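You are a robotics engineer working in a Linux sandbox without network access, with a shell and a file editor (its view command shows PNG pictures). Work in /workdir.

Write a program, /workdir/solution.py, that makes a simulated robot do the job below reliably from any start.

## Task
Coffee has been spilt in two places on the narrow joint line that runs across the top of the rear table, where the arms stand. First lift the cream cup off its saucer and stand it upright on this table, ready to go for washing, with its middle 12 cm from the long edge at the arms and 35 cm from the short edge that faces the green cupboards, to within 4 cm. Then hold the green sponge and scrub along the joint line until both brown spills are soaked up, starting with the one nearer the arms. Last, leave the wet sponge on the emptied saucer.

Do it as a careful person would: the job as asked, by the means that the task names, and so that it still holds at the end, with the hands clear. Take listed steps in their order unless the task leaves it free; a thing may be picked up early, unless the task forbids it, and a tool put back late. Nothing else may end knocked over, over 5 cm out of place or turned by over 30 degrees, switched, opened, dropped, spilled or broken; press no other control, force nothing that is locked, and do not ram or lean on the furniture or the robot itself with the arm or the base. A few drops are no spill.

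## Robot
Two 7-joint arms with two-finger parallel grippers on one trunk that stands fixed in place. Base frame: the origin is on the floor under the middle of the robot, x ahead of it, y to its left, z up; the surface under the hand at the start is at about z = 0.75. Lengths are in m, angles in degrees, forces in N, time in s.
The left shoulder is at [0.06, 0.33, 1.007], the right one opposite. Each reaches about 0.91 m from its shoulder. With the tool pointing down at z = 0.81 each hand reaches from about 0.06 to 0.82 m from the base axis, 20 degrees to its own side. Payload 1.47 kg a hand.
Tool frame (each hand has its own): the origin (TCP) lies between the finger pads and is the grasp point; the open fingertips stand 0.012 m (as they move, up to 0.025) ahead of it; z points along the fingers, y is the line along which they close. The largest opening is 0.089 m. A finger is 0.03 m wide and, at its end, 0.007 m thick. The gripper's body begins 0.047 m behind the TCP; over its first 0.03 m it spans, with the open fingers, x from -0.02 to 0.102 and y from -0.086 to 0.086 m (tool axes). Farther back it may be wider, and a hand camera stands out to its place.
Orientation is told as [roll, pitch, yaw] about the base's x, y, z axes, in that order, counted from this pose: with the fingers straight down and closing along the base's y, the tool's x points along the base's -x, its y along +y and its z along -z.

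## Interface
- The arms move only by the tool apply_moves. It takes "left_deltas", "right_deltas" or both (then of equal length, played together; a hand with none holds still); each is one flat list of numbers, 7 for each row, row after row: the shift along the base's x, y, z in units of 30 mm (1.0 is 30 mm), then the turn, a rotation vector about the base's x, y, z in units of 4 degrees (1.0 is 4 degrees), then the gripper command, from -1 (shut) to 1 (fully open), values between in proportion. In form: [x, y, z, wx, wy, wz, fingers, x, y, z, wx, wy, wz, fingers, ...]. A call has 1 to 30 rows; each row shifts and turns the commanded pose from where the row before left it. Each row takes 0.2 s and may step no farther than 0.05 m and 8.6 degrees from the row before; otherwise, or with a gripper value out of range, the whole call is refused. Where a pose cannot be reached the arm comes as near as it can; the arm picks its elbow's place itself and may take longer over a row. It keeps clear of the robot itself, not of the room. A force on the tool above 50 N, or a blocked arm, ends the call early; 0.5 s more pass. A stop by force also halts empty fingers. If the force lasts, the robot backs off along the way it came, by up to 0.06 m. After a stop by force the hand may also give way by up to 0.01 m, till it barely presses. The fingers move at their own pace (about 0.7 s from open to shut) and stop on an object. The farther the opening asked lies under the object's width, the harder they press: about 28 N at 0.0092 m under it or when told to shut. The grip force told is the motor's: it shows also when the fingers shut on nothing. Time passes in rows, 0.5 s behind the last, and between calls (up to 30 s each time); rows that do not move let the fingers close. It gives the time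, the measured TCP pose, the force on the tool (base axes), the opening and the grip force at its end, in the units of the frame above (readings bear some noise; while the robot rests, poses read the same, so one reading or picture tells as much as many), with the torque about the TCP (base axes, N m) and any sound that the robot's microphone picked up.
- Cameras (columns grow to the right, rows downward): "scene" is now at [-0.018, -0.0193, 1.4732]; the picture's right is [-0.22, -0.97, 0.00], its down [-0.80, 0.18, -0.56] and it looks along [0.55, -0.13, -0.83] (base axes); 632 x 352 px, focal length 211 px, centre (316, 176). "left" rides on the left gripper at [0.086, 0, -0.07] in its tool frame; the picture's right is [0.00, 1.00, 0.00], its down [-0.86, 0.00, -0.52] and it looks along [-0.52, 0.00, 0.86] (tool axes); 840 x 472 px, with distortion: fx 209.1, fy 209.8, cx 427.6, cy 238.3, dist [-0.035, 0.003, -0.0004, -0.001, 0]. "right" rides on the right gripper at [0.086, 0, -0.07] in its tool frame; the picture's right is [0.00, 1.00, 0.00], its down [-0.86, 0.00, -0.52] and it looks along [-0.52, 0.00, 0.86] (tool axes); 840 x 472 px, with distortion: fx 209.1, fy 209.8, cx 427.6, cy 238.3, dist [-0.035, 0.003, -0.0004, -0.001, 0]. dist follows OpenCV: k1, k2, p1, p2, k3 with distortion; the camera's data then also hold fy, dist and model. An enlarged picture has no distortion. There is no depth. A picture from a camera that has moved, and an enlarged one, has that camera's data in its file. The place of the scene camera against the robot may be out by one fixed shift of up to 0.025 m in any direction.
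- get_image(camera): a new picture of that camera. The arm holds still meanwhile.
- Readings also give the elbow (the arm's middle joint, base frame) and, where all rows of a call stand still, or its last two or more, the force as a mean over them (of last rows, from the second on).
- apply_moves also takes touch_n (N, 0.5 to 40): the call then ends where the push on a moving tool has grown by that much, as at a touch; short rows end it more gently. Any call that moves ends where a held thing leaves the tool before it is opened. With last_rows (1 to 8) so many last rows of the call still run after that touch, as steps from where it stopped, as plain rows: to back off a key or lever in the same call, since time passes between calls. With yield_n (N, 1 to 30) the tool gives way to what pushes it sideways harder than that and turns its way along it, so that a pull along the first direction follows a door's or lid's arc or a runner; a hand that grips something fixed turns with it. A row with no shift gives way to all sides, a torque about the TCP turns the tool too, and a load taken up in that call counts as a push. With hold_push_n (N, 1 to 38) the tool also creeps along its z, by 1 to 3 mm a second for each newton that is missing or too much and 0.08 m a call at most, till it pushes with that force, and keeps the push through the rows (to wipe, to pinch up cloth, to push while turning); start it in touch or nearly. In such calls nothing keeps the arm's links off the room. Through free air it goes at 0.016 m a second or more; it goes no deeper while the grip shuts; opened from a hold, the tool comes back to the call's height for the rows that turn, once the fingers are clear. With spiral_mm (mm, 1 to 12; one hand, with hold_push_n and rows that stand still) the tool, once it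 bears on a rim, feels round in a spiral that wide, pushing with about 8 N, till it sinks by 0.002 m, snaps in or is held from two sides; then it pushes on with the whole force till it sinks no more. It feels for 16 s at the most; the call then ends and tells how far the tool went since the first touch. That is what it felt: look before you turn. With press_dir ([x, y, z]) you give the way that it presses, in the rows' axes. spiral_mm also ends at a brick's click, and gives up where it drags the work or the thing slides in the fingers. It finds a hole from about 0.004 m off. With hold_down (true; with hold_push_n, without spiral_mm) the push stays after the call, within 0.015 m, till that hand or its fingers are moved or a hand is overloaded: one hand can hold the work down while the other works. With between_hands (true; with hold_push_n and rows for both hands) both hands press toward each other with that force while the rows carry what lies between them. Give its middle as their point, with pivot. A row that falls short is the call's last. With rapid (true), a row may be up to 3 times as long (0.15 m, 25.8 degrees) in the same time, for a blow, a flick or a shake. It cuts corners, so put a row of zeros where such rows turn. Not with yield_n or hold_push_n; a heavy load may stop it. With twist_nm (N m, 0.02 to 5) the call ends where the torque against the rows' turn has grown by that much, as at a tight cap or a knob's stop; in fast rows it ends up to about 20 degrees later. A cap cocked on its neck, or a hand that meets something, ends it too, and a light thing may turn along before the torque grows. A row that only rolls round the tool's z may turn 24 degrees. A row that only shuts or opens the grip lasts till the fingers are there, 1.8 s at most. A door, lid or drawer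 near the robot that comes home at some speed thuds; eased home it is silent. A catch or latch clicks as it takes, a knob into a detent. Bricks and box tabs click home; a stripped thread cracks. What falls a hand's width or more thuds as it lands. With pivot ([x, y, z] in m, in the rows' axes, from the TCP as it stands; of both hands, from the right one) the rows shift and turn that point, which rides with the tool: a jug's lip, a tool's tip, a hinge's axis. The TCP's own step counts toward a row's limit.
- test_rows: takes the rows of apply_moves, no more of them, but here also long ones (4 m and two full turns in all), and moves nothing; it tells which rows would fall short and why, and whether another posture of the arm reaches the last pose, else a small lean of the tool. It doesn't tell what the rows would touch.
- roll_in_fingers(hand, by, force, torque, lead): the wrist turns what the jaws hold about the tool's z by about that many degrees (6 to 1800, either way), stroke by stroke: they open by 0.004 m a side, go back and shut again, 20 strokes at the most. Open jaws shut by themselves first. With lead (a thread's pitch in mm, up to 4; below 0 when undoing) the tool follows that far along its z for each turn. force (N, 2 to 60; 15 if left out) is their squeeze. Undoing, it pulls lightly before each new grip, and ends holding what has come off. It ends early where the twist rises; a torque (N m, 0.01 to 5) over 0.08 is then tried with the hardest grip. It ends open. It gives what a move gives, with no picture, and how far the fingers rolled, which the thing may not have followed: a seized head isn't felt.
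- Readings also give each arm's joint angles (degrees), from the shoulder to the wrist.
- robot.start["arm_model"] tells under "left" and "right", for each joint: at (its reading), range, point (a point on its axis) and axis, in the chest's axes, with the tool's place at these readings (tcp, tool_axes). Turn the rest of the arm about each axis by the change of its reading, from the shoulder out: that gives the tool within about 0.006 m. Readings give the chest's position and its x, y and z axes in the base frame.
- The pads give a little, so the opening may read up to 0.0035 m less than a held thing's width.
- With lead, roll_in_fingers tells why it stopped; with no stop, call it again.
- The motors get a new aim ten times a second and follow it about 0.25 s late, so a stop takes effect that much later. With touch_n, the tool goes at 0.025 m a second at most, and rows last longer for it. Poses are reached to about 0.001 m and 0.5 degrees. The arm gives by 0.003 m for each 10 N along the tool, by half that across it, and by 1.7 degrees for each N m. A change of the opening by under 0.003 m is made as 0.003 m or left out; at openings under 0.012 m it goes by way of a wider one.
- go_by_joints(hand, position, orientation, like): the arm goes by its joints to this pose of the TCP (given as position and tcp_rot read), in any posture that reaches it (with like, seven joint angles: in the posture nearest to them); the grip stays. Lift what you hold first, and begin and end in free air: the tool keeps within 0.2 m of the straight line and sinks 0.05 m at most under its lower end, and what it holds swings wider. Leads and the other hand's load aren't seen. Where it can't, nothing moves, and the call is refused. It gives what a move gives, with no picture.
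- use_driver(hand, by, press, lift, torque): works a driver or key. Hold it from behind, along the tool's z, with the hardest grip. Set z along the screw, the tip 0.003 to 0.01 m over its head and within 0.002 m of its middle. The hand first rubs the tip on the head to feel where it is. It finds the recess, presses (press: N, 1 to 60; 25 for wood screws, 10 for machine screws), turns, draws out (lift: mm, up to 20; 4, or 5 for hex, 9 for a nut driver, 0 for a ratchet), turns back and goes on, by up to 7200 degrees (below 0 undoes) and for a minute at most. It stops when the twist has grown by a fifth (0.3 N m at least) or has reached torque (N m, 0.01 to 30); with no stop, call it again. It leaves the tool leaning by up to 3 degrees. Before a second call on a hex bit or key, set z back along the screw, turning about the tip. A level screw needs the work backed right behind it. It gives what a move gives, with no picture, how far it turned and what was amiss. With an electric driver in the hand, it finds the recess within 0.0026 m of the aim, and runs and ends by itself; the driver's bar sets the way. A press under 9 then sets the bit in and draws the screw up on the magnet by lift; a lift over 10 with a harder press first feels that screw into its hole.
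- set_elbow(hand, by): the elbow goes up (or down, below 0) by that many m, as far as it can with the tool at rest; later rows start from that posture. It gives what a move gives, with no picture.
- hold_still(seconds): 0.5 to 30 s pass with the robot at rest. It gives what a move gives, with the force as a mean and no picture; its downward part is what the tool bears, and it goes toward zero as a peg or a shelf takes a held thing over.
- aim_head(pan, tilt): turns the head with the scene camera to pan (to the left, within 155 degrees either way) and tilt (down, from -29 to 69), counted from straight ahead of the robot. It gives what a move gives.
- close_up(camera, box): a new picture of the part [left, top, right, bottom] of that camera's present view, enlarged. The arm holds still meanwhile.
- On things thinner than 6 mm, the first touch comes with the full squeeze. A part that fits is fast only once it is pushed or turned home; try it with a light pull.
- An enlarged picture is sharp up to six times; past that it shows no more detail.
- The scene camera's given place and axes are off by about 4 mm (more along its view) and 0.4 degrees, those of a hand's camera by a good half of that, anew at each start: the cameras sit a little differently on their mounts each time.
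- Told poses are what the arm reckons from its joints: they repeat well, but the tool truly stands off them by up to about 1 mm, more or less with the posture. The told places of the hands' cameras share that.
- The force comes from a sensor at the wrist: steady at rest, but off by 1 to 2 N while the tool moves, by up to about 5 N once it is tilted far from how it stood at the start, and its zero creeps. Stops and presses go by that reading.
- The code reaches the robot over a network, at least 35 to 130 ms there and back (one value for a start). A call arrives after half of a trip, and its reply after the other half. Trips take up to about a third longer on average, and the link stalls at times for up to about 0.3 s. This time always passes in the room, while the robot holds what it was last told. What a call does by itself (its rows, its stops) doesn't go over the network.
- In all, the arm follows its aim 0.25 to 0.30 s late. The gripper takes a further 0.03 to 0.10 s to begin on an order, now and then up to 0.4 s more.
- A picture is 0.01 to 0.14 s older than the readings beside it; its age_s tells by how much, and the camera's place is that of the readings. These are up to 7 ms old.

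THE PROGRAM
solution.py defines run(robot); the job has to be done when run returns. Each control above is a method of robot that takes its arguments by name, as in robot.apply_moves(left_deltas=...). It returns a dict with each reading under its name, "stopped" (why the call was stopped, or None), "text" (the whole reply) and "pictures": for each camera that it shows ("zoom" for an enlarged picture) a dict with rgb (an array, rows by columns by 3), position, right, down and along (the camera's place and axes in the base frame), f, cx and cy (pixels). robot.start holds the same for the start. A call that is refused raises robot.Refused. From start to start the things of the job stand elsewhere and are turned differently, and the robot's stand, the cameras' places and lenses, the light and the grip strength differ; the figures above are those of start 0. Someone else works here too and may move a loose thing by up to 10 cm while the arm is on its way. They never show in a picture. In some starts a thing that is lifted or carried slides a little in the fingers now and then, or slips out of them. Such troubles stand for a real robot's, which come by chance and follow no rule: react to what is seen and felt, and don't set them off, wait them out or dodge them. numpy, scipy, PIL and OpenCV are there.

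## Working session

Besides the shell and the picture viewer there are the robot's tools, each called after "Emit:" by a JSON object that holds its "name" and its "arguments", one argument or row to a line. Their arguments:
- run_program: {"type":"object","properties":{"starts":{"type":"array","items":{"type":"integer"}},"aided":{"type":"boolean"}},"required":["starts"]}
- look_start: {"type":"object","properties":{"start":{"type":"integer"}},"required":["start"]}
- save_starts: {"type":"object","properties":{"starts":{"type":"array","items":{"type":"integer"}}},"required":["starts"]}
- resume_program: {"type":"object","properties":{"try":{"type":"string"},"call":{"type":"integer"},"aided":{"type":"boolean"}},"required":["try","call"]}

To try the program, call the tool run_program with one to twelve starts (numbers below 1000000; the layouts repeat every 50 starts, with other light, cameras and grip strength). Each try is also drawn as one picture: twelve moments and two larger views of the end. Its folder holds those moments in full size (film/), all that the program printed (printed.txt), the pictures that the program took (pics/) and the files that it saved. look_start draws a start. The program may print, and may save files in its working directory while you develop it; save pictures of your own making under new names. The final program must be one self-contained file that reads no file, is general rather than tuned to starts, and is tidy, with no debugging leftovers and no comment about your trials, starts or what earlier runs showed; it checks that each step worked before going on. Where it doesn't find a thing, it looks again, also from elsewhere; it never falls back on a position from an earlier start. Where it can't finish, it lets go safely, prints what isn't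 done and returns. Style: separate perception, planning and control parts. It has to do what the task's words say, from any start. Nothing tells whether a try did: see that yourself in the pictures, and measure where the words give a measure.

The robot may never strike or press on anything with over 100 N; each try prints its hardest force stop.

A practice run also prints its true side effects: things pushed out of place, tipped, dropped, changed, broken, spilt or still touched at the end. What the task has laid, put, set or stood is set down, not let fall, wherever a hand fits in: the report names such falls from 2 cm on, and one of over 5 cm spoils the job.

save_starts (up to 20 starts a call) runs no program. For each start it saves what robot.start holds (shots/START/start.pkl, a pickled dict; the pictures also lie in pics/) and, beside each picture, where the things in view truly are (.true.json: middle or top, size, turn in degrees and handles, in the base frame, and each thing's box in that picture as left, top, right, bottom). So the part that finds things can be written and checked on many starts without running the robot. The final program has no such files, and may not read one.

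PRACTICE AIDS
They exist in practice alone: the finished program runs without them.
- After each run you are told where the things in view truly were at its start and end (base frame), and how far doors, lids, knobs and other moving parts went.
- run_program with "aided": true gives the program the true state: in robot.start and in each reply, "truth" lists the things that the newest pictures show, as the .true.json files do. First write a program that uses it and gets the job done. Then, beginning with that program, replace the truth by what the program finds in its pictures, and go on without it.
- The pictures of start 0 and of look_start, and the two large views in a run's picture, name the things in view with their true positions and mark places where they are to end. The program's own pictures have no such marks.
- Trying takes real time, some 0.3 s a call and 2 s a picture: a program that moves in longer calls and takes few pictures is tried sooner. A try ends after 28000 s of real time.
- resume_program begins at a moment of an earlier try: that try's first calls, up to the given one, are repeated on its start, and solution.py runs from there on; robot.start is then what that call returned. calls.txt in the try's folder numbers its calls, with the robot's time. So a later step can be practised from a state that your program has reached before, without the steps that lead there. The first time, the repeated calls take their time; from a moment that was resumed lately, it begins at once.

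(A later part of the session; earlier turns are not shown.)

```bash
cd /workdir && cat src/dev.py src/fault.py bf.py build.sh; ls runs/018_start2; cat runs/018_start2/printed.txt; wc runs/018_start2/full.txt; tail -60 runs/018_start2/full.txt | cut -c1-330
```

```text
# ---- development hooks
import pickle as _pk, inspect as _ins
_run=run
def run(robot):
    log=[];out=open('full.txt','w')
    class Proxy:
        def __getattr__(s,n):
            a=getattr(robot,n)
            if n not in('apply_moves','get_image'): return a
            def f(**k):
                r=a(**k);who='/'.join(x.function for x in _ins.stack()[1:7][::-1] if x.function not in('<lambda>','_play','attempt','run','_run'))
                tr=[(t['name'][:6],t['centre'],t.get('tilt')) for t in r.get('truth') or [] if t['name'] in('coffee cup','saucer','sponge')]
                if n=='get_image':
                    c=k['camera'];p=dict(r['pictures'][c]);p['truth']=r.get('truth');p['tag']=f'{len(log)}_{who}';p['side']=c
                    p['tcp']=np.array(last[c+'_position']);p['R']=Rotation.from_euler('xyz',last[c+'_tcp_rot'],degrees=True).as_matrix()@FINGERS_DOWN
                    p['holding']=last[c+'_grip_width']<0.086
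                    p['jpg']=cv2.imencode('.png',p.pop('rgb'))[1];log.append(p);_pk.dump(log,open('log.pkl','wb'))
                    print('LOOK',c,p['tag'],tr,file=out,flush=True)
                else:
                    last.update(r);c='left' if 'left_deltas' in k else 'right'
                    print(f"t={r['time']:.1f}",c,who,r[c+'_position'],r[c+'_tcp_rot'],'F',r[c+'_wrist_force'],'w',r[c+'_grip_width'],r[c+'_finger_force'],'J',r[c+'_joint angles'],'E',r[c+'_elbow'],'STOP '+r['stopped'][:70] if r['stopped'] else '',file=out,flush=True)
                return r
            return f
    last=dict(robot.start)
    _run(Proxy())
    if 'FINAL_ZOOM' in globals():
        T=[t for p in log for t in p['truth'] or [] if t['name']=='rear table']
        robot.aim_head(pan=10,tilt=55)
        p=robot.get_image(camera='scene')['pictures']['scene']
        J=_jobs[-1]
        if J.spills:
            for P in (J.spills[0].mean(0),J.dry_spot,J.spills[1].mean(0),J.saucer):
                d=at_height(P,0.75)-p['position'];z=d@p['along'];u=p['cx']+p['f']*(d@p['right'])/z;v=p['cy']+p['f']*(d@p['down'])/z;h=0.09*p['f']/z
                robot.close_up(camera='scene',box=[float(x) for x in(u-h,v-h,u+h,v+h)])
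_jobs=[];_init=Job.__init__
def _i(s,r): _init(s,r);_jobs.append(s)
Job.__init__=_i
FINAL_ZOOM=1


# ---- fault injection (development only)
_FAULTS=@@FAULTS@@
_run2=run
def run(robot):
    T={t['name']:t for t in robot.start['truth']}
    key=[k for k in _FAULTS if abs(k[0]-T['saucer']['centre'][0])<0.0021 and abs(k[1]-T['sponge']['centre'][0])<0.0021]
    todo=list(_FAULTS[key[0]]) if key else []
    seen={}
    def chain(): return '/'.join(x.function for x in _ins.stack()[1:9][::-1] if x.function!='<lambda>')
    look0,play0=Hand.look,Hand._play
    def due(kind,who):
        for f in todo:
            if f[0]==kind and f[1] in who:
                seen[f]=seen.get(f,0)+1
                if seen[f]==f[2]: return f
    def look(s):
        v=look0(s);f=due('shift',chain())
        if f: v.position=v.position+[f[3],f[4],0]
        return v
    def play(s,steps,**o):
        f=s.load and len(steps)>4 and due('drop',chain())
        if f:
            k=f[3] if f[3]>=1 else max(1,int(len(steps)*f[3]));k=min(k,26)
            g=2*s.opening/FULL_OPENING-1
            rows=[[*(a/SHIFT_UNIT),*(b/TURN_UNIT),g] for a,b in steps[:k]]
            rows+=[[*(a/SHIFT_UNIT),*(b/TURN_UNIT),1] for a,b in steps[k:k+2]]+[[0]*6+[1]]*2
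            s.readings.update(s.robot.apply_moves(**{s.side+'_deltas':np.ravel(rows).tolist()}))
            s.opening=FULL_OPENING;lost,s.load=s.load,None
            raise Setback(f'INJECTED drop of the {lost}')
        return play0(s,steps,**o)
    Hand.look,Hand._play=look,play
    _run2(robot)
import sys,json,glob,subprocess
def keyof(n):
    for f in glob.glob(f'shots/{n%50}/pics/*.true.json')+glob.glob(f'shots/{n%50}/*.true.json'):
        d=json.load(open(f));d=d if isinstance(d,list) else d.get('things',d)
        T={t['name']:t for t in d}
        if 'saucer' in T and 'sponge' in T: return (T['saucer']['centre'][0],T['sponge']['centre'][0])
    raise KeyError(n)
def build(F):
    subprocess.run(['sh','build.sh','dev'])
    s=open('src/fault.py').read().replace('@@FAULTS@@',repr({keyof(n):v for n,v in F.items()}))
    open('solution.py','a').write(s)
cd /workdir; cat src/[1-5]_*.py > final.py; if [ "$1" = dev ]; then cat final.py src/dev.py > solution.py; else cp final.py solution.py; fi; python3 -c "import solution" && wc -l solution.py
calls.txt
film
film.png
full.txt
log.pkl
pics
printed.txt
solution.py
Setback: INJECTED drop of the cup.
The cup has tipped over; standing it up.
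The cup has tipped over; standing it up.
Setback: INJECTED drop of the sponge.
Setback: the left arm fell short of a pose.
Setback: the left arm fell short of a pose.
Setback: the left arm fell short of a pose.
Setback: the left arm fell short of a pose.
Setback: the left arm fell short of a pose.
Setback: the left arm fell short of a pose.
Setback: the left arm fell short of a pose.
Stopped: no success in 7 attempts. Not done: soaking up the far spill; leaving the sponge on the saucer; making sure that the cup is still at its place.
  200  5350 40168 runs/018_start2/full.txt
t=289.8 left scrub_once/lower_to_rest/feel_to/play [0.3263, 0.2046, 0.7856] [-0.2, 0.2, -179.9] F [-0.1, -0.2, 1.4] w 0.0435 7.9 J [89.6, 43.2, -82.6, 141.0, -119.9, -51.3, 142.5] E [0.1131, 0.1248, 1.216] STOP stopped in row 11 (left hand): the force on the tool changed by as muc
t=293.5 left scrub_once/wipe/play [0.5785, 0.2063, 0.7807] [-0.1, -0.3, -180.0] F [-3.7, -0.3, 6.0] w 0.044 9.1 J [41.0, 72.6, -66.9, 68.0, -115.7, -76.7, 159.7] E [0.307, 0.179, 1.0749] 
t=294.8 left scrub_once/wipe/play [0.6182, 0.2062, 0.7809] [-0.1, -0.2, 180.0] F [-3.3, -0.5, 5.7] w 0.044 8.8 J [25.0, 82.1, -67.9, 33.1, -113.0, -85.1, 174.4] E [0.346, 0.2501, 1.028] 
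t=295.6 left scrub_once/wipe/play [0.6193, 0.2058, 0.7809] [-0.1, -0.2, 180.0] F [-3.3, 0.1, 5.8] w 0.044 9.0 J [23.7, 82.8, -68.2, 30.2, -112.6, -85.7, 175.7] E [0.3481, 0.2571, 1.024] 
t=297.3 left scrub_once/wipe/play [0.6259, 0.2351, 0.7807] [-0.1, -0.1, 180.0] F [-2.9, -1.0, 6.0] w 0.044 9.7 J [19.7, 83.3, -68.4, 28.0, -112.3, -86.1, 173.8] E [0.352, 0.277, 1.022] 
t=298.1 left scrub_once/wipe/play [0.6259, 0.2352, 0.781] [0.1, -0.2, 179.9] F [-2.3, -0.9, 5.1] w 0.0435 9.2 J [19.5, 83.3, -68.3, 27.8, -112.2, -86.2, 173.7] E [0.3529, 0.278, 1.0221] 
t=299.8 left scrub_once/wipe/play [0.6095, 0.1768, 0.7807] [-0.1, -0.3, 179.9] F [-3.3, 0.5, 6.1] w 0.044 9.1 J [29.6, 81.2, -67.7, 36.8, -113.3, -84.4, 175.7] E [0.3379, 0.2278, 1.032] 
t=300.6 left scrub_once/wipe/play [0.6096, 0.1768, 0.7808] [-0.1, -0.2, 179.9] F [-3.2, 0.5, 5.9] w 0.044 9.3 J [29.6, 81.2, -67.6, 36.9, -113.3, -84.3, 175.7] E [0.3379, 0.2278, 1.032] 
t=302.6 left scrub_once/carry_sponge/rise_to/move/play [0.6092, 0.1766, 0.8248] [0.0, -0.1, 180.0] F [0.1, -0.4, 0.0] w 0.0432 7.9 J [29.3, 83.5, -88.2, 33.6, -95.1, -94.5, 175.6] E [0.3401, 0.233, 1.038] 
t=304.2 left scrub_once/carry_sponge/move/play [0.6092, 0.1766, 0.8248] [0.0, -0.1, 180.0] F [0.2, -0.1, 0.0] w 0.0432 7.2 J [29.3, 83.5, -88.2, 33.6, -95.1, -94.5, 175.6] E [0.3401, 0.233, 1.038] 
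t=305.3 left scrub_once/carry_sponge/move/play [0.6066, 0.1621, 0.8253] [0.2, 0.3, 180.0] F [0.0, -0.1, -0.1] w 0.0432 7.7 J [31.8, 83.3, -88.2, 35.7, -95.1, -94.0, 175.9] E [0.335, 0.221, 1.0388] 
t=306.1 left scrub_once/carry_sponge/move/play [0.6037, 0.1558, 0.825] [0.2, 0.3, -180.0] F [0.1, -0.1, 0.3] w 0.0432 7.4 J [33.2, 83.3, -88.2, 37.2, -95.2, -93.9, 175.9] E [0.3319, 0.2142, 1.0401] 
t=308.8 left start_afresh/park/withdraw/feel_to/play [0.6042, 0.1553, 0.7852] [-0.2, 0.6, 179.9] F [0.0, -0.3, 1.6] w 0.0435 8.0 J [35.7, 86.4, -87.1, 42.0, -94.7, -90.0, 173.6] E [0.328, 0.2019, 1.0219] STOP stopped in row 10 (left hand): the force on the tool changed by as muc
t=310.5 left park/withdraw/release/set_opening/play [0.6043, 0.1553, 0.7854] [-0.2, 0.6, 179.9] F [0.0, -0.3, 0.2] w 0.0888 0.1 J [35.7, 86.4, -87.1, 42.1, -94.7, -90.0, 173.6] E [0.328, 0.202, 1.023] 
t=311.7 left park/withdraw/rise_to/move/play [0.6023, 0.1562, 0.8479] [0.3, 0.6, 179.9] F [0.1, -0.3, 0.3] w 0.0888 0.0 J [33.1, 81.2, -88.3, 37.0, -96.4, -95.5, 175.9] E [0.3312, 0.216, 1.05] 
t=312.5 left park/withdraw/rise_to/move/play [0.602, 0.1562, 0.8581] [0.1, 1.3, 180.0] F [0.1, -0.2, 0.5] w 0.0888 0.1 J [34.5, 80.1, -88.8, 39.2, -97.0, -95.6, 174.9] E [0.3279, 0.21, 1.0558] 
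t=313.4 left park/withdraw/rise_to/move/play [0.6011, 0.1567, 0.8633] [0.1, 1.2, 179.9] F [0.1, -0.2, 0.3] w 0.0888 0.0 J [34.5, 79.5, -88.4, 39.5, -97.7, -95.9, 174.7] E [0.3271, 0.21, 1.059] 
t=314.4 left park/withdraw/rise_to/move/play [0.5999, 0.1573, 0.8797] [0.1, 1.3, 179.4] F [0.1, -0.3, 0.1] w 0.0888 0.0 J [33.1, 76.7, -84.0, 36.6, -102.5, -95.9, 175.9] E [0.3279, 0.2169, 1.0689] 
t=317.2 left start_afresh/park/move/play [0.3607, 0.4197, 1.0805] [0.5, 14.8, -179.9] F [-0.2, -0.7, 0.2] w 0.0888 0.0 J [74.0, 35.8, -129.5, 115.8, -139.8, -82.6, 117.0] E [0.139, 0.202, 1.2642] 
t=319.5 right start_afresh/park/move/play [0.3595, -0.4202, 1.0801] [0.0, 15.0, 179.9] F [-0.4, 0.1, -0.4] w 0.0883 0.0 J [-168.1, 49.2, 159.1, 139.3, -15.3, 73.1, -1.5] E [-0.1221, -0.3881, 1.2349] 
t=322.3 left take_sponge/search/look_from/move/play [0.32, 0.2097, 1.1] [-0.4, 28.3, 180.0] F [-0.1, -0.6, 0.5] w 0.0888 0.1 J [123.8, 56.3, -144.8, 125.7, -137.9, -77.8, 152.7] E [-0.0369, 0.13, 1.2049] 
LOOK left 36_scrub_once/take_sponge/search/look_from/look/look [('coffee', [0.307, -0.18, 0.778], 0), ('sponge', [0.605, 0.156, 0.766], None), ('saucer', [0.511, -0.024, 0.76], 0)]
t=325.5 left scrub_once/take_sponge/move/play [0.5984, 0.1595, 0.8794] [0.4, 1.0, -179.9] F [0.2, -0.6, 0.3] w 0.0888 0.0 J [34.0, 75.4, -80.6, 39.1, -106.0, -94.5, 175.4] E [0.3262, 0.2129, 1.073] 
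t=326.3 left scrub_once/take_sponge/move/play [0.5983, 0.1596, 0.8784] [0.4, 1.1, -179.9] F [0.1, -0.2, 0.2] w 0.0888 0.2 J [34.2, 75.4, -80.6, 39.7, -106.0, -94.3, 175.1] E [0.325, 0.2119, 1.0729] 
t=327.2 left scrub_once/take_sponge/move/play [0.6, 0.1598, 0.877] [0.4, 1.1, -180.0] F [0.1, -0.3, 0.4] w 0.0888 0.1 J [33.3, 75.7, -80.5, 38.0, -105.8, -94.5, 175.8] E [0.328, 0.216, 1.0711] 
t=328.1 left park/withdraw/rise_to/move/play [0.5985, 0.1599, 0.8797] [0.0, 1.4, -180.0] F [0.1, -0.2, 0.4] w 0.0888 0.1 J [34.7, 75.2, -80.9, 40.2, -106.4, -94.1, 174.9] E [0.3239, 0.2101, 1.074] 
t=331.0 left start_afresh/park/move/play [0.3606, 0.4193, 1.0801] [-0.1, 15.0, 179.7] F [-0.3, -0.7, 0.3] w 0.0888 0.0 J [75.6, 35.3, -130.1, 115.9, -140.6, -81.6, 117.7] E [0.1339, 0.203, 1.266] 
t=333.4 right start_afresh/park/move/play [0.3599, -0.4199, 1.08] [0.1, 15.0, 180.0] F [0.0, 0.0, 0.0] w 0.0883 0.1 J [-172.4, 48.1, 161.7, 139.4, -12.4, 72.2, -4.3] E [-0.121, -0.371, 1.2403] 
t=336.1 left take_sponge/search/look_from/move/play [0.32, 0.2099, 1.0995] [-0.1, 27.7, -179.9] F [0.2, -0.7, 0.3] w 0.0888 0.1 J [127.0, 53.7, -144.6, 124.9, -140.4, -76.1, 156.0] E [-0.0431, 0.1432, 1.2151] 
LOOK left 37_scrub_once/take_sponge/search/look_from/look/look [('coffee', [0.307, -0.18, 0.778], 0), ('sponge', [0.605, 0.156, 0.766], None), ('saucer', [0.511, -0.024, 0.76], 0)]
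t=339.4 left scrub_once/take_sponge/move/play [0.5998, 0.1592, 0.8803] [0.2, 1.5, -179.7] F [0.1, -0.7, 0.4] w 0.0888 0.1 J [34.2, 75.9, -82.5, 39.2, -104.4, -94.8, 175.4] E [0.3259, 0.212, 1.0719] 
t=340.2 left scrub_once/take_sponge/move/play [0.5997, 0.1593, 0.8791] [0.2, 1.6, -179.7] F [0.1, -0.5, 0.1] w 0.0888 0.0 J [34.9, 75.8, -82.5, 40.7, -104.6, -94.4, 174.7] E [0.324, 0.209, 1.072] 
t=341.2 left scrub_once/take_sponge/move/play [0.6007, 0.1597, 0.8775] [0.2, 1.6, 179.7] F [-0.2, -0.6, 0.1] w 0.0888 0.1 J [34.3, 76.0, -82.4, 39.6, -104.4, -94.4, 174.7] E [0.3262, 0.2119, 1.071] 
t=342.0 left park/withdraw/rise_to/move/play [0.5998, 0.1601, 0.8802] [0.2, 1.6, 179.8] F [0.1, -0.3, 0.3] w 0.0888 0.0 J [34.8, 75.6, -82.5, 40.6, -104.6, -94.5, 174.2] E [0.3241, 0.2101, 1.073] 
t=345.6 left start_afresh/park/move/play [0.3617, 0.4188, 1.0807] [0.0, 14.8, -179.9] F [0.0, -0.7, 0.3] w 0.0888 0.0 J [75.0, 35.7, -129.7, 115.6, -140.3, -81.9, 118.0] E [0.136, 0.202, 1.265] 
t=348.0 right start_afresh/park/move/play [0.3598, -0.4204, 1.0795] [-0.1, 15.0, -179.7] F [-0.2, -0.5, 0.4] w 0.0883 0.0 J [-171.0, 48.4, 160.7, 139.4, -13.2, 72.4, -4.0] E [-0.1212, -0.3762, 1.2389] 
t=351.6 left take_sponge/search/look_from/move/play [0.3201, 0.2107, 1.1003] [-0.1, 28.1, -179.7] F [0.1, -0.7, 0.7] w 0.0888 0.0 J [124.4, 55.6, -144.9, 125.5, -138.5, -77.5, 153.5] E [-0.0379, 0.1342, 1.2079] 
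LOOK left 38_scrub_once/take_sponge/search/look_from/look/look [('coffee', [0.307, -0.18, 0.778], 0), ('sponge', [0.605, 0.156, 0.766], None), ('saucer', [0.511, -0.024, 0.76], 0)]
t=354.7 left scrub_once/take_sponge/move/play [0.5988, 0.1594, 0.8792] [0.1, 1.1, 180.0] F [0.0, -0.3, 0.5] w 0.0888 0.1 J [33.8, 75.5, -80.7, 38.5, -106.1, -94.6, 175.7] E [0.3258, 0.2139, 1.0721] 
t=355.6 left scrub_once/take_sponge/move/play [0.5988, 0.1597, 0.8784] [0.1, 1.1, -180.0] F [0.0, -0.4, 0.3] w 0.0888 0.2 J [34.1, 75.5, -80.7, 39.1, -106.1, -94.3, 175.4] E [0.326, 0.2131, 1.0721] 
t=356.4 left scrub_once/take_sponge/move/play [0.5997, 0.1593, 0.8771] [0.1, 1.1, 180.0] F [0.0, -0.4, 0.5] w 0.0888 0.1 J [33.4, 75.8, -80.6, 37.7, -105.9, -94.5, 176.0] E [0.327, 0.2161, 1.071] 
t=357.3 left park/withdraw/rise_to/move/play [0.5996, 0.1591, 0.8799] [0.1, 1.2, 179.5] F [0.0, -0.2, 0.5] w 0.0888 0.1 J [33.0, 75.6, -80.6, 36.9, -105.9, -94.8, 175.9] E [0.3282, 0.2179, 1.0709] 
t=360.9 left start_afresh/park/move/play [0.36, 0.4187, 1.0801] [0.2, 14.9, -179.9] F [0.0, -0.3, -0.1] w 0.0888 0.2 J [75.5, 35.4, -130.1, 116.0, -140.4, -81.8, 117.9] E [0.1338, 0.2021, 1.265] 
t=363.4 right start_afresh/park/move/play [0.3605, -0.4205, 1.0806] [-0.1, 15.1, 179.8] F [-0.1, 0.1, -0.1] w 0.0883 0.0 J [-168.5, 48.8, 159.3, 139.1, -14.9, 72.9, -1.8] E [-0.121, -0.386, 1.2369] 
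t=367.2 left take_sponge/search/look_from/move/play [0.3208, 0.211, 1.1007] [0.0, 27.9, 180.0] F [-0.1, -0.8, 0.4] w 0.0888 0.0 J [126.9, 53.6, -144.8, 124.9, -140.3, -76.1, 155.5] E [-0.0421, 0.1439, 1.215] 
LOOK left 39_scrub_once/take_sponge/search/look_from/look/look [('coffee', [0.307, -0.18, 0.778], 0), ('sponge', [0.605, 0.156, 0.766], None), ('saucer', [0.511, -0.024, 0.76], 0)]
t=370.5 left scrub_once/take_sponge/move/play [0.5989, 0.1596, 0.8778] [-0.3, 1.2, -179.8] F [-0.1, -0.5, 0.3] w 0.0888 0.1 J [33.8, 76.0, -81.6, 38.2, -105.4, -94.8, 176.0] E [0.327, 0.2141, 1.071] 
t=371.3 left scrub_once/take_sponge/move/play [0.5989, 0.1595, 0.8779] [-0.2, 1.2, -179.8] F [0.1, -0.2, 0.3] w 0.0888 0.1 J [33.9, 75.9, -81.6, 38.4, -105.4, -94.7, 175.9] E [0.3262, 0.214, 1.071] 
t=372.2 left scrub_once/take_sponge/move/play [0.5998, 0.1594, 0.8758] [0.2, 0.9, 179.7] F [0.0, -0.3, 0.2] w 0.0888 0.1 J [32.8, 76.3, -81.2, 36.7, -104.9, -94.9, 176.1] E [0.3289, 0.218, 1.069] 
t=373.0 left park/withdraw/rise_to/move/play [0.5996, 0.1599, 0.8808] [0.2, 1.0, 179.7] F [0.0, -0.5, 0.3] w 0.0888 0.1 J [32.4, 76.1, -81.9, 35.8, -104.4, -95.6, 176.5] E [0.3301, 0.221, 1.0699] 
t=376.1 left start_afresh/park/move/play [0.3594, 0.4193, 1.0795] [-0.1, 15.3, -179.7] F [0.1, -0.4, 0.8] w 0.0888 0.1 J [76.1, 35.7, -130.8, 116.5, -140.4, -81.4, 117.8] E [0.133, 0.201, 1.265] 
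t=378.5 right start_afresh/park/move/play [0.3594, -0.4197, 1.0803] [-0.1, 15.0, 179.8] F [-0.3, 0.1, 0.0] w 0.0883 0.0 J [-173.6, 47.8, 162.5, 139.4, -11.5, 72.2, -5.0] E [-0.1213, -0.3661, 1.2411] 
t=381.2 left take_sponge/search/look_from/move/play [0.3197, 0.2099, 1.1004] [0.2, 28.0, -180.0] F [0.0, -1.2, 0.5] w 0.0888 0.0 J [127.4, 53.6, -145.0, 125.1, -140.3, -75.9, 155.7] E [-0.0439, 0.1441, 1.2149] 
LOOK left 40_scrub_once/take_sponge/search/look_from/look/look [('coffee', [0.307, -0.18, 0.778], 0), ('sponge', [0.605, 0.156, 0.766], None), ('saucer', [0.511, -0.024, 0.76], 0)]
t=384.5 left scrub_once/take_sponge/move/play [0.5988, 0.1597, 0.8808] [-0.1, 1.1, -180.0] F [0.1, -0.5, -0.1] w 0.0888 0.1 J [33.5, 75.6, -81.2, 37.7, -105.7, -95.0, 176.0] E [0.3271, 0.2161, 1.0721] 
t=385.3 left scrub_once/take_sponge/move/play [0.5989, 0.1599, 0.8802] [-0.1, 1.2, -179.9] F [-0.1, -0.2, 0.2] w 0.0888 0.1 J [33.7, 75.6, -81.3, 38.3, -105.7, -94.8, 175.8] E [0.326, 0.2141, 1.0721] 
t=386.1 left scrub_once/take_sponge/move/play [0.6, 0.1602, 0.8789] [-0.1, 1.2, -179.9] F [-0.1, -0.4, 0.2] w 0.0888 0.1 J [32.9, 76.0, -81.4, 36.8, -105.2, -95.0, 176.5] E [0.328, 0.218, 1.07] 
t=386.9 left park/withdraw/rise_to/move/play [0.5999, 0.16, 0.88] [-0.1, 1.2, -179.9] F [0.0, -0.6, 0.3] w 0.0888 0.1 J [33.0, 76.0, -81.7, 36.7, -105.0, -95.1, 176.5] E [0.3281, 0.2179, 1.071] 
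t=389.8 left stand_clear/park/move/play [0.3593, 0.4197, 1.0798] [0.3, 14.9, 179.6] F [-0.1, -0.3, 0.5] w 0.0888 0.1 J [74.5, 35.8, -129.9, 116.2, -139.9, -82.3, 116.5] E [0.137, 0.2021, 1.2639] 
t=390.7 right stand_clear/park/move/play [0.3598, -0.4195, 1.0803] [0.4, 14.8, -179.5] F [-0.2, -0.1, 0.0] w 0.0883 0.1 J [-171.4, 48.1, 161.4, 139.2, -13.1, 72.6, -4.0] E [-0.1201, -0.3738, 1.2398] 
```

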